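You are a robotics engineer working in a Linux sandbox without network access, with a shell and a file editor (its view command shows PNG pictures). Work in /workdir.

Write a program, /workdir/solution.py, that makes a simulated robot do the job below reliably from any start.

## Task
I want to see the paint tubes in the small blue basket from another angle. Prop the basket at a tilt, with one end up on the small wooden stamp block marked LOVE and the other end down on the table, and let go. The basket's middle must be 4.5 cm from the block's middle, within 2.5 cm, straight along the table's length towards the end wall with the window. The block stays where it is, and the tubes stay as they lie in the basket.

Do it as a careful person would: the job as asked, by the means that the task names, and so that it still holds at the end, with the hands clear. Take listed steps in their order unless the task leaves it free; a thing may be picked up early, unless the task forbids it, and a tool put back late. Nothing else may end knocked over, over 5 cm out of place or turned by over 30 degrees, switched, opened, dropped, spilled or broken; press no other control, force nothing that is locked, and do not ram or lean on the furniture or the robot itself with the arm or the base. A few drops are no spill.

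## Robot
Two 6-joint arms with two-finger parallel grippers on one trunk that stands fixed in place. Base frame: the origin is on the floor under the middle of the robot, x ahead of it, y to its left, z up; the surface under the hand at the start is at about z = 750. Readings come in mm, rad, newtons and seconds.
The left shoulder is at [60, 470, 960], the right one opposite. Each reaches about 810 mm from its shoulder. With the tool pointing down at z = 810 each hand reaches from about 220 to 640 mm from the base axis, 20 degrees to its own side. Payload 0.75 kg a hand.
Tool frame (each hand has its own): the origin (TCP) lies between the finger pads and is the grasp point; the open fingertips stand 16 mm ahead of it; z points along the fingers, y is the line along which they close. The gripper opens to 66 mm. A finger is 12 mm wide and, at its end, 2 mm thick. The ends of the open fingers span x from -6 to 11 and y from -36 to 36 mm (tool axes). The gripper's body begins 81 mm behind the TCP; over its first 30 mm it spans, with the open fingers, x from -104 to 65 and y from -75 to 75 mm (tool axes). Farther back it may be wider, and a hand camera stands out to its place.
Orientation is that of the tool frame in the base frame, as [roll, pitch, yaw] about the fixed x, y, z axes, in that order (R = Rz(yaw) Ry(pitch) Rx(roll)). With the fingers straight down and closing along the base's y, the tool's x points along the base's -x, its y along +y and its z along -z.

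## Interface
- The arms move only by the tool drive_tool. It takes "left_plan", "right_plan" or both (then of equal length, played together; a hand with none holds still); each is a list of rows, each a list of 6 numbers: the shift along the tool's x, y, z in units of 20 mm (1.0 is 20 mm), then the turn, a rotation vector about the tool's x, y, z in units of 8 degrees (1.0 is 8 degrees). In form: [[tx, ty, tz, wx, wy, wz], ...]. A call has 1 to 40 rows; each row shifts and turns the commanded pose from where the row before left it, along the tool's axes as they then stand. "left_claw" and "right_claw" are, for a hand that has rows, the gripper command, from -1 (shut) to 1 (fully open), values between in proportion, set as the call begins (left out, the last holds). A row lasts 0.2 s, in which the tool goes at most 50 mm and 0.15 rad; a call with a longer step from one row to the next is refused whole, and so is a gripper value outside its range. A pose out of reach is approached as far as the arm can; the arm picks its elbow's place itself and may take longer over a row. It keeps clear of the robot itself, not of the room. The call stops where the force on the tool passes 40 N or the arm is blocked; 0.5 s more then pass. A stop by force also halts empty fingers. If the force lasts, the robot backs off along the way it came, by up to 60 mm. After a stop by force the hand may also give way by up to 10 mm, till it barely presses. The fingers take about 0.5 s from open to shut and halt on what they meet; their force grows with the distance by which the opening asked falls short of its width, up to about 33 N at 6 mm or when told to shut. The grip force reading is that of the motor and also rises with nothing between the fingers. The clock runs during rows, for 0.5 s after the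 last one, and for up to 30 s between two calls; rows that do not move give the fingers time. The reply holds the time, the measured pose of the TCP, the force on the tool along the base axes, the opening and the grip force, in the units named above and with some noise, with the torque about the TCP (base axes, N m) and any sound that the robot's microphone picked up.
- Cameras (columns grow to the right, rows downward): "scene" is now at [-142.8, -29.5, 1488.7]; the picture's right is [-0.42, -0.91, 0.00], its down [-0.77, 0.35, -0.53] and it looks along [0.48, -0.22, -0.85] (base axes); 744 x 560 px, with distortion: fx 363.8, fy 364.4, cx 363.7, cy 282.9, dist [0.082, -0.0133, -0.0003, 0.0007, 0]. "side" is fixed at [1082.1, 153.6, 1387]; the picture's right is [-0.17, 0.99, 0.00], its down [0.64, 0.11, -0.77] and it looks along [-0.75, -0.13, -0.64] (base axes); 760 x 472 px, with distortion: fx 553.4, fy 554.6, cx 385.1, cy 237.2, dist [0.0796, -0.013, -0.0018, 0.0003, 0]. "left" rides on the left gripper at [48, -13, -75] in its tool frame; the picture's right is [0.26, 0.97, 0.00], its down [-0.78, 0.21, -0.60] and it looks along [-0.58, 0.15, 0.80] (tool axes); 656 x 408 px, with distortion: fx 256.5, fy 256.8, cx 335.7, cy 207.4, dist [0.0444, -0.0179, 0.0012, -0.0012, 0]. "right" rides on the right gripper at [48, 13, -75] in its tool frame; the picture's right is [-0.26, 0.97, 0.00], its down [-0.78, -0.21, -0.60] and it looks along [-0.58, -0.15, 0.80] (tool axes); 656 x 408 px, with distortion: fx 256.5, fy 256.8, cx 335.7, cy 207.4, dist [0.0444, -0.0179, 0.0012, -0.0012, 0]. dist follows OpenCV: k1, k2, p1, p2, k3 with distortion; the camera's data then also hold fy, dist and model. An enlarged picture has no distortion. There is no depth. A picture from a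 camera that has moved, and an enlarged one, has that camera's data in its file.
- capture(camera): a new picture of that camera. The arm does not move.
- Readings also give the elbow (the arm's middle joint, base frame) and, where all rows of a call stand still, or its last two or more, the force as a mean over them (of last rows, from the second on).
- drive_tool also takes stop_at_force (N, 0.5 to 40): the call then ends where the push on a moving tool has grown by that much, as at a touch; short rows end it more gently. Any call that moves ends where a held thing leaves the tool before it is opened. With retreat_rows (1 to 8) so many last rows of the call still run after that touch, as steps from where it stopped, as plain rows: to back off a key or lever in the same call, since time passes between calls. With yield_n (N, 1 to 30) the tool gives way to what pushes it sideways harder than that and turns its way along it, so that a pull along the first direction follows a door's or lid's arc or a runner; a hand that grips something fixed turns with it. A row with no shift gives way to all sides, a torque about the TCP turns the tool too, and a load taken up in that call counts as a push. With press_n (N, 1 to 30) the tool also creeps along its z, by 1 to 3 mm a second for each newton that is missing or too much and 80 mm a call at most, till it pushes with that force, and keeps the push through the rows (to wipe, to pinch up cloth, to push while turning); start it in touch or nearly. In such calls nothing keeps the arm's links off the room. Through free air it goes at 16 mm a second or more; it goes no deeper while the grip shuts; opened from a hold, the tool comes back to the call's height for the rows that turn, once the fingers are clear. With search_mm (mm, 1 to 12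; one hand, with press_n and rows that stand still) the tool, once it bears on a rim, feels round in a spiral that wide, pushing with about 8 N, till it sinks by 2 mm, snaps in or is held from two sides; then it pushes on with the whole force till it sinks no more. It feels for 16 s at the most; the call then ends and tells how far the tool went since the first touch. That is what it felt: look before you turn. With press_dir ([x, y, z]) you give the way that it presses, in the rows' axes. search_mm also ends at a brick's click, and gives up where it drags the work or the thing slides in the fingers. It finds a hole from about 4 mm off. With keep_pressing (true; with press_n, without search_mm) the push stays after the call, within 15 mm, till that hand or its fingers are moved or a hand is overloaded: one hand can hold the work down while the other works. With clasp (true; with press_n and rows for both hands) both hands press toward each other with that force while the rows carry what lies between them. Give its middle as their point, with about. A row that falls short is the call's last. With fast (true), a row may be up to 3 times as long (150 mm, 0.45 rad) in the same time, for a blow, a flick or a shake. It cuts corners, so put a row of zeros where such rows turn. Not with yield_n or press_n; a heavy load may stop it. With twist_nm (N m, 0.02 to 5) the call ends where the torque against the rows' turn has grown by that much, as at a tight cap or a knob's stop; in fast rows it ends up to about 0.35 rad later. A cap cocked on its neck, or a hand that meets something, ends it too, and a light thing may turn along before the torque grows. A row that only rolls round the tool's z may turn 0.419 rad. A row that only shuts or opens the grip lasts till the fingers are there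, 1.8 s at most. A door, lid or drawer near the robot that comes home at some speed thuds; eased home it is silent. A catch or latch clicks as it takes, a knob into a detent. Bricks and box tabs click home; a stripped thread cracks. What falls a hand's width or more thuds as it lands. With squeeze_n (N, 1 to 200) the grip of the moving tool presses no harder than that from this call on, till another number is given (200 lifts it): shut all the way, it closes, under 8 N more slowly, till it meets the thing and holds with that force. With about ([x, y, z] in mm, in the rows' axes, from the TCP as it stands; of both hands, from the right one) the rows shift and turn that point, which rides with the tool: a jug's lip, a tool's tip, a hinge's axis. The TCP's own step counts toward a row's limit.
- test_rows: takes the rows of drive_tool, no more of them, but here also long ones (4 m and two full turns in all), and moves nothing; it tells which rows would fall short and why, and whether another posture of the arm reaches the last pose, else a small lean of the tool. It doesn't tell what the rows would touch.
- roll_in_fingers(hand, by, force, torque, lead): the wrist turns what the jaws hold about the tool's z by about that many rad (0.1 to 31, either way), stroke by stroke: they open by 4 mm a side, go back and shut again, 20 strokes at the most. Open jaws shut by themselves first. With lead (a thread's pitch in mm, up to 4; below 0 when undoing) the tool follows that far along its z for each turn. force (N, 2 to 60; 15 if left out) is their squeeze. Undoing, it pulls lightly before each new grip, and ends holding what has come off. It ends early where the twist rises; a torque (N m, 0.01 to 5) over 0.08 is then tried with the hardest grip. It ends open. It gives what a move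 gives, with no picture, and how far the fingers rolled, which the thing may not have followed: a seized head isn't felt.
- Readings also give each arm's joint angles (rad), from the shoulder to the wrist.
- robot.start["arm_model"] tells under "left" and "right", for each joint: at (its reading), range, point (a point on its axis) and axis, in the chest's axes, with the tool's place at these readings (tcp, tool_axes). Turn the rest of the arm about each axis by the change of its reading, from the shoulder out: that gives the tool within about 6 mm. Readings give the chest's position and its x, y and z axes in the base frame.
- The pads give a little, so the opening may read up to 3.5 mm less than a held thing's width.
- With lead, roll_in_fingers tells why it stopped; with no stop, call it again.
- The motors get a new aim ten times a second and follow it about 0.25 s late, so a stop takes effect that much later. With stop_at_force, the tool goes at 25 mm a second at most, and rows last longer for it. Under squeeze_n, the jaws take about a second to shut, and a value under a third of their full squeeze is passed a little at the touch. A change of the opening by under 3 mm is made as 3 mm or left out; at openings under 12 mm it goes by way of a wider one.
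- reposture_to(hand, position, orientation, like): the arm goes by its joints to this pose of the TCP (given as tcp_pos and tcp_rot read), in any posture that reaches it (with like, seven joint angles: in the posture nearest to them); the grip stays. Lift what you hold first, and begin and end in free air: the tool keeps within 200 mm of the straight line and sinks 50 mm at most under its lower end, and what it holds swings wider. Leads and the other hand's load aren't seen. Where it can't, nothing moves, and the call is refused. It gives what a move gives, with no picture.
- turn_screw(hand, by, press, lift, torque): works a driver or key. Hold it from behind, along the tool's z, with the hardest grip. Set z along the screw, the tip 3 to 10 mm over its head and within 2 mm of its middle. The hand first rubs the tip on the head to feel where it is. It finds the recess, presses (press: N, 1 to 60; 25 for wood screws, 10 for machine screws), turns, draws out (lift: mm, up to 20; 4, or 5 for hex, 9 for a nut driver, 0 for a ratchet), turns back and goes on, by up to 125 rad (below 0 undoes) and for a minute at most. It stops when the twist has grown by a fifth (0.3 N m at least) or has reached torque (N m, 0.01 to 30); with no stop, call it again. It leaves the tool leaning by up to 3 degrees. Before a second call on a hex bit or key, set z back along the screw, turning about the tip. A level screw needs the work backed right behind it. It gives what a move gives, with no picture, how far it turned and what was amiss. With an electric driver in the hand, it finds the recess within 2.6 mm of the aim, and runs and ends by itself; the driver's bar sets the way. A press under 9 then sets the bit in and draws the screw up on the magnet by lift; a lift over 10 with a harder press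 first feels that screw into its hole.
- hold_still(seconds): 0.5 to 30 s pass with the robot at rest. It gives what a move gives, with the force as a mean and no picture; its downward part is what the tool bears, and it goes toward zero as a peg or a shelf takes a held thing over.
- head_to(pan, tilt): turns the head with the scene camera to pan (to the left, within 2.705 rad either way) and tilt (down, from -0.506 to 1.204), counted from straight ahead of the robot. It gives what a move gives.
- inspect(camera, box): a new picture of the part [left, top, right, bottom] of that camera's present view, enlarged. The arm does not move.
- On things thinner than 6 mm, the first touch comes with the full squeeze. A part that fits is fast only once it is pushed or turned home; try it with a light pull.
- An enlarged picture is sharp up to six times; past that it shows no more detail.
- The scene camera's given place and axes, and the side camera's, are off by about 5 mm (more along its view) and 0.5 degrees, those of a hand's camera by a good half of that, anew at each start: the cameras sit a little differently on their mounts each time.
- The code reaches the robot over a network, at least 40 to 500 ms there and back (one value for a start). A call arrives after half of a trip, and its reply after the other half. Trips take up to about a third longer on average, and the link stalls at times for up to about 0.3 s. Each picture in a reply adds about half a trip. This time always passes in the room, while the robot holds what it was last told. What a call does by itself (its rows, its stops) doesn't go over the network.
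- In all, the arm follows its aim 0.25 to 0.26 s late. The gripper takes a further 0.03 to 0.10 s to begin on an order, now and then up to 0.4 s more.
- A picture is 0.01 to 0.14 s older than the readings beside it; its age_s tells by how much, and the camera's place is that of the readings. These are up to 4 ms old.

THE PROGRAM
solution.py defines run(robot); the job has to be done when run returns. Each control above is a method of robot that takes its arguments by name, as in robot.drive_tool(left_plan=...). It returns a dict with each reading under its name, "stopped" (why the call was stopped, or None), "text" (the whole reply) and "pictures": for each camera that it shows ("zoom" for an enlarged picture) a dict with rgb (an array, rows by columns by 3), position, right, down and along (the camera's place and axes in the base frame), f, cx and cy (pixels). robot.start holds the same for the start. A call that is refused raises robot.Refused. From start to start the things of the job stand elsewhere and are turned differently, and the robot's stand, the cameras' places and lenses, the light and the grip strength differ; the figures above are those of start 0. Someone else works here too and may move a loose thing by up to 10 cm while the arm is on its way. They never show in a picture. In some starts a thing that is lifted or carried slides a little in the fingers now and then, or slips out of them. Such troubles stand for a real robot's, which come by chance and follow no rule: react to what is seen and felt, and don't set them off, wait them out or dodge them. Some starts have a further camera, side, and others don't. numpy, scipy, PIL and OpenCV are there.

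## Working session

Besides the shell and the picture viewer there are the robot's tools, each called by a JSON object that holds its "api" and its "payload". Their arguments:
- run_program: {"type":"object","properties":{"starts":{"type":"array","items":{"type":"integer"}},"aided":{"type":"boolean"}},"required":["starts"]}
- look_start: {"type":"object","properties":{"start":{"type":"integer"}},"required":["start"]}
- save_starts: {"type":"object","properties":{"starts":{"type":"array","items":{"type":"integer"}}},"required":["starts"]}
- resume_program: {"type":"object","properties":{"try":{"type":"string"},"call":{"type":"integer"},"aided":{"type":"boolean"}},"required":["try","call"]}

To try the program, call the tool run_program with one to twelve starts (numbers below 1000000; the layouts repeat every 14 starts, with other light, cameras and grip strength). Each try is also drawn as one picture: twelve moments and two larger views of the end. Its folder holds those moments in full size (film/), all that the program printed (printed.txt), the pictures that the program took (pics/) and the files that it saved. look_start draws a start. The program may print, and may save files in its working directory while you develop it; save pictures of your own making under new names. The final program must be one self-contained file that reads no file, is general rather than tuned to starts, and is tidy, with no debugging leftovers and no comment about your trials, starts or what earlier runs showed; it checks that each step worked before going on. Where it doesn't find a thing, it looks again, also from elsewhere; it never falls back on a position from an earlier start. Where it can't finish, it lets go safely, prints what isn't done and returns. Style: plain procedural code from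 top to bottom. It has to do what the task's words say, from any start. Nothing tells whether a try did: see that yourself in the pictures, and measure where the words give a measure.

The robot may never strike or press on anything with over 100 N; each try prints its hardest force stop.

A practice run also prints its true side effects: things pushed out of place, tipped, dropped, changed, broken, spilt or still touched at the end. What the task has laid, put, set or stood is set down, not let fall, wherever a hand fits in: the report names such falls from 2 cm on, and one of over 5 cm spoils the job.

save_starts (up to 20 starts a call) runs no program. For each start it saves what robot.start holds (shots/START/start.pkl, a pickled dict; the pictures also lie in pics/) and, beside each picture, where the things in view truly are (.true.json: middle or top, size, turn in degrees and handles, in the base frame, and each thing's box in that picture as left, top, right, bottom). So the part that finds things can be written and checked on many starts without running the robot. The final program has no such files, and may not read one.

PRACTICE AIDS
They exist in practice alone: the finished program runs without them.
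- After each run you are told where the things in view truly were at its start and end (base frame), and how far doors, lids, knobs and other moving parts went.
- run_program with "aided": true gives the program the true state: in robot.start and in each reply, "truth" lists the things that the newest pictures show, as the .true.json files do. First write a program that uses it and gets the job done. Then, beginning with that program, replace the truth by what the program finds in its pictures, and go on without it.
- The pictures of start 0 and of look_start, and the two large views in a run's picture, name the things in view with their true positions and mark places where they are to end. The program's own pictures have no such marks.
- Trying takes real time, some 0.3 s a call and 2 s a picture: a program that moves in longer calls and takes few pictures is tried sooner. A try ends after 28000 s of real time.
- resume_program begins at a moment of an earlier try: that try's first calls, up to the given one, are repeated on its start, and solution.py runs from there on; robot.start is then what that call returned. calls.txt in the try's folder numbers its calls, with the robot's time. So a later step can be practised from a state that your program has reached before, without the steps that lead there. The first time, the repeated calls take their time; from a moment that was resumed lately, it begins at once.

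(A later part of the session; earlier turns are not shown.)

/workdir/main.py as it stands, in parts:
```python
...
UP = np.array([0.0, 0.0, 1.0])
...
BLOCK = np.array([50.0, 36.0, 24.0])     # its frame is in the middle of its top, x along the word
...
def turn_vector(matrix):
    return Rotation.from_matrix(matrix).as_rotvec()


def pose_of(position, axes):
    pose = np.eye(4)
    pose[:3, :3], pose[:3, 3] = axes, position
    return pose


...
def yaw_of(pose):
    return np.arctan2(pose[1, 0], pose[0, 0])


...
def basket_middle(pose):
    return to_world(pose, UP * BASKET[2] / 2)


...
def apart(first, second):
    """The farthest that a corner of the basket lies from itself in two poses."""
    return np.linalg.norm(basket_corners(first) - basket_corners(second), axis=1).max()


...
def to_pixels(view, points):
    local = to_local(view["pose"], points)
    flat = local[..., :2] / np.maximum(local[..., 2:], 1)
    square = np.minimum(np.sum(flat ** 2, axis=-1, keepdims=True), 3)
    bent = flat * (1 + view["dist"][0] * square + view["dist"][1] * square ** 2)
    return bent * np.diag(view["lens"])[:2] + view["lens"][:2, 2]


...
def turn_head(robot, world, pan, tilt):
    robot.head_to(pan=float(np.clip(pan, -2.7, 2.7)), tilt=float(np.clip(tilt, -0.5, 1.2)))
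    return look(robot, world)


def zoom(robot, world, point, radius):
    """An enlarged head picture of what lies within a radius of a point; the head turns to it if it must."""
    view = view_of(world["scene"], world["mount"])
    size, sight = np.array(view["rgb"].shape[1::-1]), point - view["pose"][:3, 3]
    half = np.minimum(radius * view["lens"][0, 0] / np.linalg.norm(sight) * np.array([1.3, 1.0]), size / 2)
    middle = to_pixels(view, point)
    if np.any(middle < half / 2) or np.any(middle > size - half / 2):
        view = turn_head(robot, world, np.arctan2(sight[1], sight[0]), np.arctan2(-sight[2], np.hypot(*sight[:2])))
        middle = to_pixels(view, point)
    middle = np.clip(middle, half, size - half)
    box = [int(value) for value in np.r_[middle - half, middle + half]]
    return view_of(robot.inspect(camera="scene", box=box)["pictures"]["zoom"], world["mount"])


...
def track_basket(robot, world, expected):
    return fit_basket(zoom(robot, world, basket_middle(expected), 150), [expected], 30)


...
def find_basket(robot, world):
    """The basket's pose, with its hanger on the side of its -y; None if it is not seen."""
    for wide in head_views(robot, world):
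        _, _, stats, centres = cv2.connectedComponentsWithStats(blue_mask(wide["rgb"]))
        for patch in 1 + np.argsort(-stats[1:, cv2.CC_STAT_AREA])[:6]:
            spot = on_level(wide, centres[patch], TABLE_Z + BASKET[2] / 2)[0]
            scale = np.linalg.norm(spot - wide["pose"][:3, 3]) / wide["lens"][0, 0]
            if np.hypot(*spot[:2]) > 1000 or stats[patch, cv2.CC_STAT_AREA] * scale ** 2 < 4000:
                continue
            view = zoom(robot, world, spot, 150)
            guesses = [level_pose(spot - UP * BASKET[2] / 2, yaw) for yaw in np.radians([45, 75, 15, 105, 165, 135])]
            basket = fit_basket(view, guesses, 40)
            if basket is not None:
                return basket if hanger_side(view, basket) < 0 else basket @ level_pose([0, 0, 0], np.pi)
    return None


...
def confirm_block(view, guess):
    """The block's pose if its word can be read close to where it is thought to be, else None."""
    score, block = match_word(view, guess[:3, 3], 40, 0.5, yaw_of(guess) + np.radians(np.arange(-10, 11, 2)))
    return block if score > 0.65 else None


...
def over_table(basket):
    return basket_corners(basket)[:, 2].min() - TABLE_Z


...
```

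View /workdir/pics/a.png

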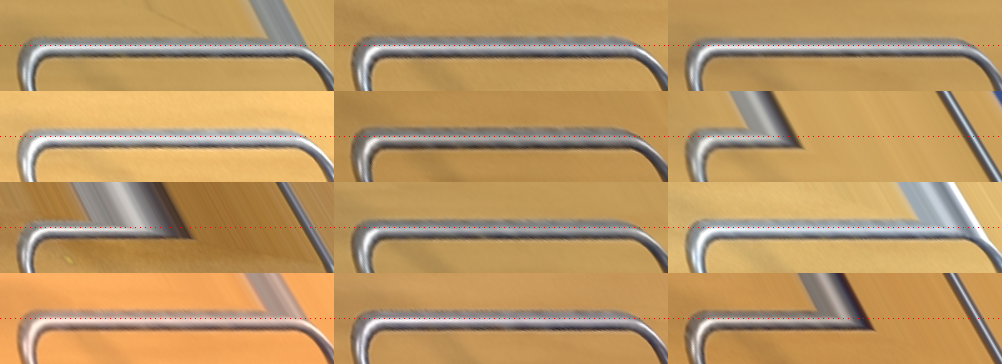

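```bash
cd /workdir; python3 - <<'E'
s=open('main.py').read()
s=s.replace('''    half = np.minimum(radius * view["lens"][0, 0] / np.linalg.norm(sight) * np.array([1.3, 1.0]), size / 2)
    middle = to_pixels(view, point)
    if np.any(middle < half / 2) or np.any(middle > size - half / 2):
        view = turn_head(robot, world, np.arctan2(sight[1], sight[0]), np.arctan2(-sight[2], np.hypot(*sight[:2])))
        middle = to_pixels(view, point)
    middle = np.clip(middle, half, size - half)
''','''    if np.any(np.abs(to_pixels(view, point) - size / 2) > 0.33 * size):
        view = turn_head(robot, world, np.arctan2(sight[1], sight[0]), np.arctan2(-sight[2], np.hypot(*sight[:2])))
    scale = view["lens"][0, 0] * np.linalg.norm(sight) / (sight @ view["pose"][:3, 2]) ** 2
    half = np.minimum(radius * scale * size / size[1], size / 2)
    middle = np.clip(to_pixels(view, point), half, size - half)
''')
s=s.replace('score > 0.65','score > 0.72').replace('basket_middle(expected), 150)','basket_middle(expected), 125)').replace('zoom(robot, world, spot, 150)','zoom(robot, world, spot, 135)')
open('main.py','w').write(s)
E
cat > dev.py <<'E'


import builtins
np.set_printoptions(precision=1,suppress=True,linewidth=200)
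_logf=open('out.txt','w')
def print(*a,**k):
    builtins.print(*a,**k,file=_logf); _logf.flush()
_last={}; _T={}; _n=[0]; _clock=[0]
def _note(o):
    _clock[0]=o.get('clock',_clock[0])
    for t in o.get('truth',[]):
        if t['name'] in('small basket','rubber stamp'): _T[t['name']]=t
    tb=[t for t in o.get('truth',[]) if t['name']=='paint tube']
    if len(tb)==2: _T['tubes']=tb
    s=_T.get('rubber stamp')
    if s and _last.get('s')!=(s['centre'],s['yaw'],s['tilt']):
        _last['s']=(s['centre'],s['yaw'],s['tilt']); print('  TRUE BLOCK',_n[0],_last['s'])
class _R:
    def __init__(s,r): s.r=r; s.start=r.start; s.Refused=r.Refused; _note(r.start)
    def __getattr__(s,n):
        def f(**k):
            o=getattr(s.r,n)(**k); _n[0]+=1; _note(o); return o
        return f
def _P(p):
    if p is None: return 'None'
    return '%s y%.1f p%.1f r%.1f'%(p[:3,3],np.degrees(yaw_of(p)),np.degrees(np.arcsin(-p[2,0])),np.degrees(np.arcsin(p[2,1])))
def _tr():
    t=_T.get('small basket')
    return '' if not t else '| true %s y%d t%d foot%d'%(np.int32(t['centre']),t['yaw'],t['tilt'],t['foot_top_z'][0]-750)
def _wrap(name,fmt):
    f=globals()[name]
    def g(*a,**k):
        r=f(*a,**k); m=fmt(r,*a)
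        if m: print('%d t%.0f'%(_n[0],_clock[0]),name,m)
        return r
    globals()[name]=g
def _hold(arm,r):
    if r is None: return ''
    h=np.linalg.inv(r)@(arm['pose'] if arm['error'] is None else pose_of(arm['pose'][:3,3]+arm['error'][:3,3],arm['error'][:3,:3]@arm['pose'][:3,:3]))
    return 'tcp%s'%h[:3,3]
_wrap('find_basket',lambda r,*a:_P(r)+_tr())
_wrap('find_block',lambda r,*a:_P(r))
_wrap('find_block_from_above',lambda r,*a:_P(r))
_wrap('track_basket',lambda r,rb,w,e:'FAILED' if r is None else ('jump %.1f '%apart(r,e)+_P(r)+_tr() if apart(r,e)>6 else ''))
_wrap('hand_view',lambda r,rb,arm,b:'FAILED' if r is None else 'E %s %s'%(arm['error'][:3,3],np.degrees(turn_vector(arm['error'][:3,:3]))))
_wrap('plan_step',lambda r,*a:'None' if r is None else '%s lean %.0f %s -> %s'%(r[0]['name'],np.degrees(np.arccos(-r[1][2,2])),r[1][:3,3],_P(r[2])))
_wrap('pinch',lambda r,rb,w,arm,*a:_P(r)+' gap %s '%arm['gap']+_hold(arm,r)+_tr())
_wrap('steer',lambda r,rb,w,arm,b,t,s:'LOST' if r is None else 'err%s %s low %.1f '%(r[:3,3]-t[:3,3],np.degrees(turn_vector(r[:3,:3]@t[:3,:3].T)),over_table(r))+_hold(arm,r)+_tr())
_run=run
def run(robot):
    _run(_R(robot))
    t,s=_T.get('small basket'),_T.get('rubber stamp')
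    if t:
        a=np.array([1,1,0])/2**.5; b=np.cross(UP,a); d=np.array(t['centre'])-s['centre']
        print('END along %.1f side %.1f'%(d@a,d@b),_tr(),'tubes',[(round((np.array(x['centre'])-t['centre'])@a),round((np.array(x['centre'])-t['centre'])@b),x['yaw']) for x in _T['tubes']],'t',_clock[0])
E
cat main.py dev.py > solution.py
```

```text
(no output)
```

{"api": "run_program", "payload": {"starts": [0,12], "aided": true}}

```text
start 0: the program ran to its end; ended at 215 s after 151 calls; force stops 1, the hardest at 40 N; side effects: none; picture: runs/007_start0/film.png
truly, at the start (base frame, mm): small basket middle [627.0, 152.0, 789.0], turned -45.0 degrees; craft table top [467.0, -325.0, 750.0], turned -45.0 degrees; rubber stamp middle [412.0, -82.0, 762.0], turned -45.0 degrees; badge front middle [523.0, -283.0, 754.0], turned -135.0 degrees; badge back middle [467.0, -339.0, 753.0], turned -135.0 degrees; gift box lid middle [619.0, -201.0, 760.0], turned -135.0 degrees; badge front middle [566.0, -325.0, 754.0], turned -135.0 degrees; badge back middle [509.0, -382.0, 753.0], turned -135.0 degrees; plain card middle [410.0, -438.0, 750.0], turned -135.0 degrees; wooden rosette middle [672.0, -261.0, 754.0], turned -135.0 degrees; wooden plaque middle [693.0, -106.0, 756.0], turned -135.0 degrees; badge front middle [608.0, -367.0, 754.0], turned -135.0 degrees; badge back middle [552.0, -424.0, 753.0], turned -135.0 degrees; paint tube middle [607.0, 174.0, 767.0], turned -45.0 degrees; paint tube middle [639.0, 142.0, 767.0], turned -45.0 degrees; separated paint bottle middle [774.0, -138.0, 800.0], turned -135.0 degrees
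truly, at the end (base frame, mm): small basket middle [506.0, 15.0, 789.0], turned -45.0 degrees; craft table top [467.0, -325.0, 750.0], turned -45.0 degrees; plain card middle [410.0, -438.0, 750.0], turned -135.0 degrees; badge back middle [467.0, -339.0, 753.0], turned -135.0 degrees; gift tag middle [308.0, -513.0, 751.0], turned -135.0 degrees; badge back middle [509.0, -382.0, 753.0], turned -135.0 degrees; badge front middle [523.0, -283.0, 754.0], turned -135.0 degrees; rubber stamp middle [412.0, -82.0, 762.0], turned -45.0 degrees; badge front middle [566.0, -325.0, 754.0], turned -135.0 degrees; badge back middle [552.0, -424.0, 753.0], turned -135.0 degrees; gift tag middle [386.0, -590.0, 751.0], turned -135.0 degrees

start 12: the program ran to its end; ended at 178 s after 124 calls; force stops 0; side effects: none; picture: runs/007_start12/film.png
truly, at the start (base frame, mm): small basket middle [607.0, 130.0, 789.0], turned -45.0 degrees; craft table top [467.0, -325.0, 750.0], turned -45.0 degrees; rubber stamp middle [495.0, -92.0, 762.0], turned -45.0 degrees; badge front middle [523.0, -283.0, 754.0], turned -135.0 degrees; badge back middle [467.0, -339.0, 753.0], turned -135.0 degrees; gift box lid middle [619.0, -202.0, 760.0], turned -135.0 degrees; badge front middle [566.0, -325.0, 754.0], turned -135.0 degrees; badge back middle [509.0, -382.0, 753.0], turned -135.0 degrees; plain card middle [410.0, -438.0, 750.0], turned -135.0 degrees; wooden plaque middle [693.0, -106.0, 756.0], turned -135.0 degrees; wooden rosette middle [672.0, -262.0, 754.0], turned -135.0 degrees; paint tube middle [586.0, 152.0, 767.0], turned -45.0 degrees; badge front middle [608.0, -368.0, 754.0], turned -135.0 degrees; paint tube middle [619.0,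 119.0, 767.0], turned -45.0 degrees
truly, at the end (base frame, mm): small basket middle [537.0, 60.0, 789.0], turned -45.0 degrees; craft table top [467.0, -325.0, 750.0], turned -45.0 degrees; plain card middle [410.0, -438.0, 750.0], turned -135.0 degrees; badge back middle [467.0, -339.0, 753.0], turned -135.0 degrees; gift tag middle [308.0, -513.0, 751.0], turned -135.0 degrees; badge back middle [509.0, -382.0, 753.0], turned -135.0 degrees; badge front middle [523.0, -283.0, 754.0], turned -135.0 degrees; badge front middle [566.0, -325.0, 754.0], turned -135.0 degrees; badge back middle [552.0, -424.0, 753.0], turned -135.0 degrees; gift tag middle [385.0, -590.0, 751.0], turned -135.0 degrees; rubber stamp middle [495.0, -92.0, 762.0], turned -45.0 degrees
```

```bash
cd /workdir; wc main.py dev.py; cat main.py
```

```text
  738  4386 34557 main.py
   55   206  2833 dev.py
  793  4592 37390 total
"""Prop the small blue basket on the stamp block marked LOVE, its low end towards the window.

The head camera finds the table's edge and the block and follows the basket's pose from its outline. One hand brings
the basket near the block if need be; then a hand pinches a wall, tilts the basket and sets it down on block and table.
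Poses are 4 x 4 matrices in the base frame, lengths are in mm.
"""
import cv2
import numpy as np
from scipy.optimize import least_squares
from scipy.spatial.transform import Rotation

UP = np.array([0.0, 0.0, 1.0])
TABLE_Z = 750.0
BASKET = np.array([170.0, 99.8, 54.8])   # body; its frame is in the middle of its underside, x along its length
WALL = 3.0
HANGER = np.array([0.0, 62.0, 76.0])     # middle of the top bar of the wire hanger on one long wall
BLOCK = np.array([50.0, 36.0, 24.0])     # its frame is in the middle of its top, x along the word
OFFSET = 45.0                            # from the block's middle to the basket's
CLEARANCE = 14.0                         # under the basket while it is carried
PINCH_GAP = 30.0                         # opening of the fingers as they pass a wall

JOINTS = [0, 1, 3, 4, 5, 6]
# How far each joint rests from its aim, through friction and weight, after turning forwards and backwards.
LAG = np.radians([[-0.12, -0.35, -0.45, -0.2, -0.15, -0.1], [0.15, 1.9, 0.35, 0.35, 0.5, 0.25]])
PARKING = {"left": [330.0, 450.0, 1080.0], "right": [300.0, -330.0, 1080.0]}
FINGERS_DOWN = np.diag([-1.0, 1.0, -1.0])

EDGES = np.array([(i, j) for i in range(8) for j in range(i) if np.sum(CORNERS[i] != CORNERS[j]) == 1])
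EDGE_FACES = (CORNERS[EDGES[:, 0]] + CORNERS[EDGES[:, 1]]) // 2
# The word LOVE as strokes (width, points), from the middle of the block's top, y downwards.
LETTERS = [(1.9, [(-17.3, -4), (-17.3, 4)]), (0.8, [(-19, 4.3), (-11.7, 4.3), (-11.4, 2.3)]),
           (0.7, [(-19, -4.3), (-15.4, -4.3)]),
           (0.8, [(-5 + 4.1 * np.cos(t), 4.4 * np.sin(t)) for t in np.linspace(0, 2 * np.pi, 25)]),
           (1.8, [(-8.1, -2.8), (-8.8, 0), (-8.1, 2.8)]), (1.8, [(-1.9, -2.8), (-1.2, 0), (-1.9, 2.8)]),
           (1.8, [(2.6, -4), (5.7, 3.7)]), (0.8, [(9.3, -4.3), (5.8, 4.4)]),
           (0.7, [(0.8, -4.3), (4.6, -4.3)]), (0.7, [(7.6, -4.3), (10.5, -4.3)]),
           (1.9, [(13.3, -4), (13.3, 4)]), (0.8, [(11.4, -4.3), (18.6, -4.3), (18.7, -2.5)]),
           (0.8, [(13.3, -0.1), (17.2, -0.1)]), (0.8, [(11.4, 4.3), (19, 4.3), (19.3, 2.3)])]


# ---------------------------------------------------------------- geometry

def turn(vector):
    return Rotation.from_rotvec(vector).as_matrix()


def turn_vector(matrix):
    return Rotation.from_matrix(matrix).as_rotvec()


def pose_of(position, axes):
    pose = np.eye(4)
    pose[:3, :3], pose[:3, 3] = axes, position
    return pose


def level_pose(position, yaw):
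    return pose_of(position, turn(UP * yaw))


def yaw_of(pose):
    return np.arctan2(pose[1, 0], pose[0, 0])


def tilt_of(pose):
    return np.degrees(np.arccos(min(1.0, pose[2, 2])))


def shifted(pose, by):
    return pose_of(pose[:3, 3] + by, pose[:3, :3])


def to_world(pose, points):
    return np.asarray(points) @ pose[:3, :3].T + pose[:3, 3]


def to_local(pose, points):
    return (np.asarray(points) - pose[:3, 3]) @ pose[:3, :3]


def basket_middle(pose):
    return to_world(pose, UP * BASKET[2] / 2)


def basket_corners(pose):
    return to_world(pose, (CORNERS + UP) * BASKET / 2)


def apart(first, second):
    """The farthest that a corner of the basket lies from itself in two poses."""
    return np.linalg.norm(basket_corners(first) - basket_corners(second), axis=1).max()


def between(first, last, step):
    """Even steps from one pose to another; a radian counts as 200 mm."""
    shift, twist = last[:3, 3] - first[:3, 3], turn_vector(first[:3, :3].T @ last[:3, :3])
    count = max(1, int(np.ceil(max(np.linalg.norm(shift), 200 * np.linalg.norm(twist)) / step)))
    return [pose_of(first[:3, 3] + shift * k / count, first[:3, :3] @ turn(twist * k / count))
            for k in range(1, count + 1)]


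# ---------------------------------------------------------------- arms

def new_arm(start, name):
    model, chest = start["arm_model"][name], np.array(start["chest position"])
    axes = np.array(model["axis"])[JOINTS]
    arm = dict(name=name, at=np.array(model["at"])[JOINTS], points=np.array(model["point"])[JOINTS] + chest,
               axes=axes / np.linalg.norm(axes, axis=1)[:, None], range=np.array(model["range"])[JOINTS],
               tool=pose_of(model["tcp"] + chest, turn(turn_vector(np.array(model["tool_axes"]).T))),
               lag=LAG.copy(), error=None, adrift=False)
    take_reading(arm, start)
    arm["aim"] = arm["joints"]
    arm["parking"] = pose_of(PARKING[name], FINGERS_DOWN)
    arm["parked"] = inverse(arm, arm["parking"], arm["joints"])
    return arm


def take_reading(arm, reply):
    arm["joints"] = np.array(reply[arm["name"] + "_joint angles"])[JOINTS]
    arm["pose"] = forward(arm, arm["joints"])[0]
    arm["gap"] = reply[arm["name"] + "_finger_gap"]


def forward(arm, joints):
    """The tool's pose and Jacobian at these joint angles."""
    chain, axes, points = np.eye(4), [], []
    for axis, point, link in zip(arm["axes"], arm["points"], turn(arm["axes"] * (joints - arm["at"])[:, None])):
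        axes.append(chain[:3, :3] @ axis)
        points.append(to_world(chain, point))
        chain = chain @ pose_of(point - link @ point, link)
    pose = chain @ arm["tool"]
    return pose, np.c_[np.cross(axes, pose[:3, 3] - points), 200 * np.array(axes)].T


def inverse(arm, pose, joints):
    """Joint angles near the given ones that put the tool at a pose; None if there are none."""
    for _ in range(40):
        now, jacobian = forward(arm, joints)
        miss = np.r_[pose[:3, 3] - now[:3, 3], 200 * turn_vector(pose[:3, :3] @ now[:3, :3].T)]
        if np.linalg.norm(miss) < 0.05:
            return joints if np.all((joints > arm["range"][:, 0]) & (joints < arm["range"][:, 1])) else None
        step = np.linalg.solve(jacobian.T @ jacobian + 4 * np.eye(6), jacobian.T @ miss)
        joints = joints + step * min(1, 0.3 / np.abs(step).max())
    return None


def as_read(arm, pose):
    """The pose that the readings give when the tool truly is at this one."""
    if arm["error"] is None:
        return pose
    return pose_of(pose[:3, 3] - arm["error"][:3, 3], arm["error"][:3, :3].T @ pose[:3, :3])


def reaches(arm, pose, spare):
    """Whether the tool gets to a pose with this much of the arm's length to spare."""
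    pose = as_read(arm, pose)
    outward = to_world(pose, [0, 0, -200]) - arm["points"][1]
    length = np.linalg.norm(outward)
    return length + spare < 602 and inverse(arm, shifted(pose, outward * spare / length), arm["parked"]) is not None


def play(robot, arm, aims, **options):
    """Send the joints' aims as rows; tells whether they ran to their end."""
    rows, last = [], forward(arm, arm["aim"])[0]
    for aim in aims:
        for pose in between(last, forward(arm, aim)[0], 28):
            row = np.linalg.inv(last) @ pose
            rows.append(np.r_[row[:3, 3] / 20, turn_vector(row[:3, :3]) / np.radians(8)].tolist())
            last = pose
    for first in range(0, len(rows), 40):
        reply = robot.drive_tool(**{arm["name"] + "_plan": rows[first:first + 40]}, **options)
        take_reading(arm, reply)
        if reply["stopped"]:
            print(f"The {arm['name']} arm stopped: {reply['stopped']}")
            arm["aim"], arm["adrift"] = arm["joints"], True
            return False
    arm["aim"] = aims[-1]
    return True


def move(robot, arm, goals, step):
    """Go through poses (as read), aiming each joint past its goal by its lag, and learn the lags from the result."""
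    joints, held, aim, last = arm["joints"], arm["joints"], arm["aim"], arm["pose"]
    aims, way = [], np.zeros(6)
    for goal in goals:
        for pose in between(last, goal, step):
            joints = inverse(arm, pose, joints)
            if joints is None:
                return False
            moving = np.abs(joints - held) > np.radians(0.12)
            way = np.where(moving, np.sign(joints - held), way)
            lag = np.where(way > 0, *arm["lag"])
            if not aims:
                aims.append(np.where(moving, held - lag, aim))
            held, aim = np.where(moving, joints, held), np.where(moving, joints - lag, aim)
            aims.append(aim)
        last = goal
    if not play(robot, arm, aims + [aim]):
        return False
    learnt = arm["lag"] + 0.6 * np.array([way > 0, way < 0]) * (arm["joints"] - aim - arm["lag"])
    arm["lag"] = np.clip(learnt, LAG - np.radians(1.5), LAG + np.radians(1.5))
    return True


def move_exactly(robot, arm, goal, step):
    for _ in range(4):
        if not move(robot, arm, [goal], step):
            return False
        if np.linalg.norm(arm["pose"][:3, 3] - goal[:3, 3]) < 2.5:
            return True
    return np.linalg.norm(arm["pose"][:3, 3] - goal[:3, 3]) < 6


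def set_gap(robot, arm, gap):
    return play(robot, arm, [arm["aim"]] * 4, **{arm["name"] + "_claw": gap / 33 - 1})


def holds_wall(arm):
    return 0.8 < arm["gap"] < 7


def park(robot, arm):
    """Take an empty hand straight up from the table and out of the head camera's way."""
    arm["lag"] = LAG.copy()
    height = arm["pose"][2, 3] - TABLE_Z
    if height < 110:
        move(robot, arm, [shifted(arm["pose"], UP * (120 - height))], 10)
    if np.linalg.norm(arm["pose"][:3, 3] - arm["parking"][:3, 3]) > 25 and not arm["adrift"]:
        raised = shifted(arm["pose"], UP * max(0, TABLE_Z + 190 - arm["pose"][2, 3]))
        arm["adrift"] = not move(robot, arm, [raised, arm["parking"]], 26)
    if arm["adrift"]:
        take_reading(arm, robot.reposture_to(hand=arm["name"], position=PARKING[arm["name"]],
                                             orientation=[np.pi, 0.0, np.pi],
                                             like=np.insert(arm["parked"], 2, 0.0).tolist()))
        arm["aim"], arm["adrift"] = arm["parked"], False


# ---------------------------------------------------------------- cameras

def view_of(picture, mount=np.eye(4)):
    axes = np.array([picture["right"], picture["down"], picture["along"]]).T
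    lens = np.array([[picture["f"], 0, picture["cx"]], [0, picture.get("fy", picture["f"]), picture["cy"]], [0, 0, 1]])
    return dict(rgb=np.ascontiguousarray(picture["rgb"]), lens=lens, dist=np.array(picture.get("dist", [0.0] * 5)),
                pose=pose_of(picture["position"], turn(turn_vector(axes))) @ mount)


def to_pixels(view, points):
    local = to_local(view["pose"], points)
    flat = local[..., :2] / np.maximum(local[..., 2:], 1)
    square = np.minimum(np.sum(flat ** 2, axis=-1, keepdims=True), 3)
    bent = flat * (1 + view["dist"][0] * square + view["dist"][1] * square ** 2)
    return bent * np.diag(view["lens"])[:2] + view["lens"][:2, 2]


def to_rays(view, pixels):
    flat = cv2.undistortPoints(np.reshape(pixels, (-1, 1, 2)).astype(float), view["lens"], view["dist"])[:, 0]
    rays = np.c_[flat, np.ones(len(flat))] @ view["pose"][:3, :3].T
    return rays / np.linalg.norm(rays, axis=1)[:, None]


def on_level(view, pixels, height):
    """Where the pixels' rays meet a level plane."""
    rays, eye = to_rays(view, pixels), view["pose"][:3, 3]
    return eye + rays * (height - eye[2]) / np.minimum(rays[:, 2:], -1e-3)


def sample(image, pixels):
    pixels = np.float32(pixels)
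    return cv2.remap(image, pixels[..., 0], pixels[..., 1], cv2.INTER_LINEAR, borderMode=cv2.BORDER_REPLICATE)


def is_wood(colours):
    return colours[..., 0] - colours[..., 2] > 0.25 * colours[..., 0] + 5


def look(robot, world):
    world["scene"] = robot.capture(camera="scene")["pictures"]["scene"]
    return view_of(world["scene"], world["mount"])


def turn_head(robot, world, pan, tilt):
    robot.head_to(pan=float(np.clip(pan, -2.7, 2.7)), tilt=float(np.clip(tilt, -0.5, 1.2)))
    return look(robot, world)


def zoom(robot, world, point, radius):
    """An enlarged head picture of what lies within a radius of a point; the head turns to it if it must."""
    view = view_of(world["scene"], world["mount"])
    size, sight = np.array(view["rgb"].shape[1::-1]), point - view["pose"][:3, 3]
    if np.any(np.abs(to_pixels(view, point) - size / 2) > 0.33 * size):
        view = turn_head(robot, world, np.arctan2(sight[1], sight[0]), np.arctan2(-sight[2], np.hypot(*sight[:2])))
    scale = view["lens"][0, 0] * np.linalg.norm(sight) / (sight @ view["pose"][:3, 2]) ** 2
    half = np.minimum(radius * scale * size / size[1], size / 2)
    middle = np.clip(to_pixels(view, point), half, size - half)
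    box = [int(value) for value in np.r_[middle - half, middle + half]]
    return view_of(robot.inspect(camera="scene", box=box)["pictures"]["zoom"], world["mount"])


# ---------------------------------------------------------------- seeing the basket

def blue_mask(rgb):
    smooth = cv2.GaussianBlur(np.float32(rgb), (0, 0), 0.8)
    blueness = (smooth[..., 2] - smooth[..., :2].max(axis=2)) / (smooth[..., 2] + 15)
    return cv2.morphologyEx(np.uint8(blueness > 0.2), cv2.MORPH_OPEN, np.ones((3, 3), np.uint8))


def blue_outline(view):
    """Rays through the borders of blue patches, where these meet wood or white and so not the dark robot."""
    found = cv2.findContours(blue_mask(view["rgb"]), cv2.RETR_EXTERNAL, cv2.CHAIN_APPROX_NONE)[0]
    contours = [contour[:, 0].astype(float) for contour in found if len(contour) > 50]
    if not contours:
        return np.zeros((0, 3))
    points = np.vstack([contour[::2] for contour in contours])
    tangents = np.vstack([(np.roll(contour, -4, 0) - np.roll(contour, 4, 0))[::2] for contour in contours])
    normals = np.c_[-tangents[:, 1], tangents[:, 0]] / (np.linalg.norm(tangents, axis=1)[:, None] + 1e-6)
    steps = np.arange(-3.5, 5.6, 0.5)
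    colours = sample(np.float32(view["rgb"]), points[:, None] + steps[:, None] * normals[:, None])
    inner, outer = colours[:, :2].mean(axis=1), colours[:, -2:].mean(axis=1)
    contrast = outer - inner
    share = np.einsum("nsc,nc->ns", colours - inner[:, None], contrast) / (np.sum(contrast ** 2, axis=1)[:, None] + 1)
    halfway = steps[0] - 0.25 + 0.5 * np.sum(np.clip(1.5 - 2 * share, 0, 1), axis=1)
    inside = np.all((points > 5) & (points < np.array(view["rgb"].shape[1::-1]) - 6), axis=1)
    return to_rays(view, points + halfway[:, None] * normals)[inside & (is_wood(outer) | (outer.min(axis=1) > 130))]


def outside_by(pose, eye, rays):
    """How far each ray passes outside the basket's outline; below zero it goes through the basket."""
    eye = to_local(pose, eye) - UP * BASKET[2] / 2
    on_outline = np.sum(EDGE_FACES * eye > BASKET / 2, axis=1) == 1
    first, second = CORNERS[EDGES[on_outline].T] * BASKET / 2 - eye
< truncated lines 336-429 >
...rection along the table to the window, which is on the left of whoever faces the table's white apron."""
    for wide in head_views(robot, world):
        view = zoom(robot, world, basket[:3, 3], 330)
        grey = cv2.GaussianBlur(view["rgb"][..., 2], (0, 0), 1.0)
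        lines, edges = cv2.createLineSegmentDetector().detect(grey)[0], []
        for ends in [] if lines is None else lines.reshape(-1, 2, 2):
            first, second = on_level(view, ends, TABLE_Z)
            if np.linalg.norm(second - first) < 150:
                continue
            normal = (ends[1] - ends[0])[::-1] * [-1, 1] / np.linalg.norm(ends[1] - ends[0])
            beside = np.linspace(*ends, 20) + 3 * np.array([normal, -normal])[:, None]
            wood, white = sorted(np.median(sample(np.float32(view["rgb"]), beside), axis=1), key=min)
            if is_wood(wood) and not is_wood(white) and white.min() > 90:
                edges.append((second - first) * np.sign(np.cross(basket[:3, 3] - first, second - first)[2]))
        if edges:
            along = max(edges, key=np.linalg.norm)
            return np.arctan2(along[1], along[0])
    return None


def word_template(yaw, pitch):
    """The ink of the word on a level square patch whose columns run along x and whose rows run against y."""
    fine, count = 0.1, 2 * int(21 / pitch) + 1
    ink = np.zeros((round(count * pitch / fine),) * 2, np.uint8)
    for width, points in LETTERS:
        turned = np.array(points) @ turn(UP * yaw)[:2, :2]
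        cv2.polylines(ink, [np.int32(turned / fine + len(ink) / 2)], False, 255, int(width / fine))
    return cv2.resize(np.float32(ink), (count, count), interpolation=cv2.INTER_AREA)


def match_word(view, middle, radius, pitch, yaws):
    """How well, and at which pose, the word matches best at the height of the block's top around a point."""
    count = int(radius / pitch)
    rows, columns = np.mgrid[-count:count + 1, -count:count + 1] * pitch
    grid = np.dstack([middle[0] + columns, middle[1] - rows, np.full(rows.shape, TABLE_Z + BLOCK[2])])
    shade = np.log(sample(np.float32(view["rgb"][..., 0]), to_pixels(view, grid)) + 10)
    width = 2 * int(2 / pitch) + 1
    ink = cv2.GaussianBlur(cv2.morphologyEx(shade, cv2.MORPH_BLACKHAT, np.ones((width, width))), (0, 0), 1)
    best = (0, None)
    for yaw in yaws:
        template = cv2.GaussianBlur(word_template(yaw, pitch), (0, 0), 1)
        _, score, _, (column, row) = cv2.minMaxLoc(cv2.matchTemplate(ink, template, cv2.TM_CCOEFF_NORMED))
        if score > best[0]:
            best = (score, level_pose(grid[row + len(template) // 2, column + len(template) // 2], yaw))
    return best


def confirm_block(view, guess):
    """The block's pose if its word can be read close to where it is thought to be, else None."""
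    score, block = match_word(view, guess[:3, 3], 40, 0.5, yaw_of(guess) + np.radians(np.arange(-10, 11, 2)))
    return block if score > 0.72 else None


def search_block(robot, world, spot, radius):
    """Look for the block around a point with the head camera; None if it is not seen there."""
    guess = match_word(zoom(robot, world, spot, radius), spot, radius, 1.0, np.radians(np.arange(0, 360, 7.5)))[1]
    return None if guess is None else confirm_block(zoom(robot, world, guess[:3, 3], 130), guess)


def find_block(robot, world, basket, last):
    """The block's pose, looked for where it was last seen, then all along the table; None if it is not seen."""
    spots = [] if last is None else [(last[:3, 3], 150)]
    spots += [(to_world(level_pose(basket[:3, 3], world["yaw"]), [along, -across, 0]), 240)
              for across in (50, 300) for along in (-230, -480, 50, 300)]
    for spot, radius in spots:
        block = search_block(robot, world, spot, radius)
        if block is not None:
            return block
    return None


def find_block_from_above(robot, world, arms, basket):
    """Look for the block beside the basket with the hands' cameras; None if they do not see it."""
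    for arm in arms:
        for grip in grips(arm, basket, 0, [20]) + grips(arm, basket, 1, [20]):
            if not go_to_view(robot, arm, basket, grip, 260):
                continue
            view = hand_view(robot, arm, basket)
            park(robot, arm)
            if view is not None:
                guess = match_word(view, basket[:3, 3], 300, 1.0, np.radians(np.arange(0, 360, 7.5)))[1]
                block = None if guess is None else confirm_block(view, guess)
                if block is not None:
                    return block
    return None


# ---------------------------------------------------------------- planning

def over_table(basket):
    return basket_corners(basket)[:, 2].min() - TABLE_Z


def over_block(basket, block, margin=0.0):
    """The least gap between the block's top and the basket's underside, widened by a margin; inf if it is beside it."""
    top = np.stack(np.meshgrid(np.linspace(-1, 1, 7), np.linspace(-1, 1, 7), 0), axis=-1).reshape(-1, 3)
    points = to_local(basket, to_world(block, top * (BLOCK / 2 - 0.5)))
    under = np.all(np.abs(points[:, :2]) < BASKET[:2] / 2 + margin, axis=1)
    return points[under, 2].min(initial=np.inf)


def resting_pose(middle, yaw, block):
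    """The basket with its middle over a point: flat, or with its near end on the block if that lies under it."""
    basket = level_pose([middle[0], middle[1], TABLE_Z], yaw)
    sign = -np.sign(to_local(basket, block[:3, 3])[0])
    for tilt in np.radians(np.arange(0, 25, 0.1)):
        basket = pose_of([0, 0, 0], turn(UP * yaw) @ turn([0, sign * tilt, 0]))
        basket = shifted(basket, (middle - basket_middle(basket)) * [1, 1, 0] - UP * over_table(basket))
        if over_block(basket, block) > 0:
            break
    return basket


def along_table(world, basket):
    """The yaw along the table's length that is nearest to the basket's own."""
    return world["yaw"] + np.pi * (np.cos(yaw_of(basket) - world["yaw"]) < 0)


def goal_pose(world, basket, block):
    middle = to_world(level_pose(block[:3, 3], world["yaw"]), [OFFSET, 0, 0])
    return resting_pose(middle, along_table(world, basket), block)


def is_propped(world, basket, block, within):
    goal = goal_pose(world, basket, block)
    placed = np.linalg.norm((basket_middle(basket) - basket_middle(goal))[:2]) < within
    straight = basket[:3, 0] @ goal[:3, 0] > np.cos(np.radians(12))
    return placed and straight and over_table(basket) < 3 and abs(over_block(basket, block)) < 4


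def grips(arm, basket, axis, leans):
    """Tool poses in the basket's frame that pinch an end wall (axis 0) or the long wall free of the hanger (axis 1).

    The fingers lean in the wall's plane, away from the shoulder. They go as deep as the tubes let them and as their
    tapering back edge clears the neighbouring wall."""
    normal, along = np.eye(3)[axis], np.eye(3)[1 - axis]
    along = -along * np.sign(to_local(basket, arm["points"][1]) @ along)
    from_corner = min(BASKET[1 - axis] / 2 - WALL, 55)
    poses = []
    for lean in np.radians(leans):
        sin, cos = np.sin(lean), np.cos(lean)
        depth = min((from_corner * (cos - 0.36 * sin) - 16) / (sin + 0.36 * cos), (14, 9)[axis])
        ahead, back = sin * along - cos * UP, -cos * along - sin * UP
        for side in ((-1, 1), (1,))[axis]:
            spot = side * normal * (BASKET[axis] - WALL) / 2 + along * (from_corner + WALL - BASKET[1 - axis] / 2)
            poses.append(pose_of(spot + UP * (BASKET[2] - depth), np.c_[back, np.cross(ahead, back), ahead]))
    return poses


def grip_serves(arm, grip, poses, spare):
    return all(reaches(arm, shifted(pose @ grip, UP * lift), spare) for pose in poses for lift in (0, 45))


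def first_grip(arm, poses, axis, leans):
    """The most upright grip with which the arm can have the basket at each of the poses, or None."""
    spare = 18 if arm["error"] is None else 10
    return next((grip for grip in grips(arm, poses[0], axis, leans) if grip_serves(arm, grip, poses, spare)), None)


def handover_poses(world, basket, block):
    """Poses flat on the table, clear of the block on its window side, between the basket's line and the block's."""
    frame = level_pose(block[:3, 3] * [1, 1, 0] + UP * TABLE_Z, world["yaw"])
    aside = to_local(frame, basket[:3, 3])[1]
    edge = np.abs(frame[:3, 0] @ block[:3, :2]) @ BLOCK[:2] / 2
    return [level_pose(to_world(frame, [edge + gap + BASKET[0] / 2, share * aside, 0]), along_table(world, basket))
            for gap in (35, 22) for share in (0, 0.5, 1)]


def plan_step(world, arms, basket, block):
    """The next carry as (arm, grip, target): to the goal if a firm grip reaches, else to where the other arm has one."""
    goal = goal_pose(world, basket, block)
    firm, leaning = range(15, 36, 5), range(15, 56, 5)
    for arm in arms:
        grip = first_grip(arm, [basket, goal], 1, firm)
        if grip is not None:
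            return arm, grip, goal
    options = []
    for giver, taker in (arms, arms[::-1]):
        for spot in handover_poses(world, basket, block):
            second = first_grip(taker, [spot, goal], 1, range(15, 41, 5))
            first = None if second is None else first_grip(giver, [basket, spot], 0, leaning)
            if first is not None and apart(basket, spot) > 15:
                options.append((first[2, 2] + second[2, 2], (giver, first, spot)))
    if options:
        return min(options, key=lambda option: option[0])[1]
    for lean in leaning:
        for arm in arms:
            for axis in (1, 0):
                grip = first_grip(arm, [basket, goal], axis, [lean])
                if grip is not None:
                    return arm, grip, goal
    return None


# ---------------------------------------------------------------- handling the basket

def go_to_view(robot, arm, basket, grip, distance):
    """Point the open hand at the basket from a distance, turned as for the grip."""
    axes = (basket @ grip)[:3, :3]
    pose = as_read(arm, pose_of(basket_middle(basket) - distance * axes[:, 2], axes))
    return set_gap(robot, arm, 66) and move(robot, arm, [shifted(pose, UP * 50), pose], 26)


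def pinch(robot, world, arm, basket, grip, target):
    """Take the basket by a wall; gives its pose in the shut hand, or None if it is not held."""
    if not go_to_view(robot, arm, basket, grip, 170):
        return None
    seen = track_basket(robot, world, basket)
    if seen is None or apart(seen, basket) > 25 or hand_view(robot, arm, seen) is None:
        return None
    if not grip_serves(arm, grip, [seen, target], 3) or not set_gap(robot, arm, PINCH_GAP):
        return None
    for height, step in ((50, 16), (0, 7)):
        basket = seen
        if not move_exactly(robot, arm, as_read(arm, basket @ shifted(grip, UP * height)), step):
            return None
        seen = track_basket(robot, world, basket)
        if seen is None or apart(seen, basket) > 8:
            return None
    if not set_gap(robot, arm, 0) or not holds_wall(arm):
        return None
    basket = track_basket(robot, world, seen)
    return seen if basket is None else basket


def steer(robot, world, arm, basket, target, step):
    """Move the held basket to a pose; gives the pose that it has then, or None if it has left the fingers."""
    hold = np.linalg.inv(basket) @ arm["pose"]
    move(robot, arm, [pose @ hold for pose in between(basket, target, 20)], step)
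    if not holds_wall(arm):
        return None
    expected = arm["pose"] @ np.linalg.inv(hold)
    seen = track_basket(robot, world, expected)
    return expected if seen is None else seen


def hovering(pose, block):
    """The pose at the height at which the basket is clear of table and block."""
    return shifted(pose, UP * (CLEARANCE - min(over_table(pose), over_block(pose, block, 8))))


def carry(robot, world, arm, basket, target, block):
    """Lift the basket, turn it as it is to rest, and bring it just over the target in short, watched legs."""
    above = hovering(target, block)
    lifted = hovering(pose_of(basket[:3, 3], target[:3, :3]), block)
    height = max(hovering(pose, block)[2, 3] for pose in [lifted] + between(lifted, above, 10))
    lifted[2, 3] = above[2, 3] = height
    for leg in [lifted] + between(lifted, above, 60):
        for _ in range(3):
            basket = steer(robot, world, arm, basket, leg, 7)
            if basket is None or apart(basket, leg) < 7:
                break
        if basket is None or apart(basket, leg) > 12:
            break
    return basket


def set_down(robot, world, arm, basket, block):
    """Lower the held basket where it is until the table, and the block if that is under it, bear it."""
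    for press in (-4, 2, 2, 3, 4):
        rest = resting_pose(basket_middle(basket), yaw_of(basket), block)
        if np.abs(basket_corners(basket) - basket_corners(rest))[:, 2].max() < 2:
            return
        basket = steer(robot, world, arm, basket, shifted(rest, -UP * press), 3)
        if basket is None:
            return


def let_go(robot, arm):
    if arm["gap"] < PINCH_GAP - 5:
        set_gap(robot, arm, PINCH_GAP)
    park(robot, arm)


def prop_basket(robot, arms):
    """Do the job; gives what is left undone, or None."""
    world = dict(mount=np.eye(4))
    basket = find_basket(robot, world)
    if basket is None:
        return "the blue basket was not found"
    basket = level_head_camera(world, basket)
    world["yaw"] = find_table_yaw(robot, world, basket)
    if world["yaw"] is None:
        return "the table's edge was not found"
    block = None
    for carries_left in range(10, -1, -1):
        if block is None or over_block(basket, block, 40) == np.inf or over_block(basket, block) < -6 or tilt_of(basket) < 3:
            block = find_block(robot, world, basket, block)
            block = find_block_from_above(robot, world, arms, basket) if block is None else block
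            if block is None:
                return "the block marked LOVE was not found"
        if is_propped(world, basket, block, 12):
            return None
        step = plan_step(world, arms, basket, block)
        if step is None or not carries_left:
            return "no hand reaches both the basket and its place" if step is None else "the basket would not settle"
        arm, grip, target = step
        held = pinch(robot, world, arm, basket, grip, target)
        if held is not None:
            held = carry(robot, world, arm, held, target, block)
        if held is not None:
            set_down(robot, world, arm, held, block)
        let_go(robot, arm)
        basket = find_basket(robot, world)
        if basket is None:
            return "the blue basket was lost from sight"


def run(robot):
    arms = [new_arm(robot.start, name) for name in ("right", "left")]
    for arm in arms:
        park(robot, arm)
    undone = prop_basket(robot, arms)
    print("The basket is propped on the block." if undone is None else f"Not done: {undone}.")
```

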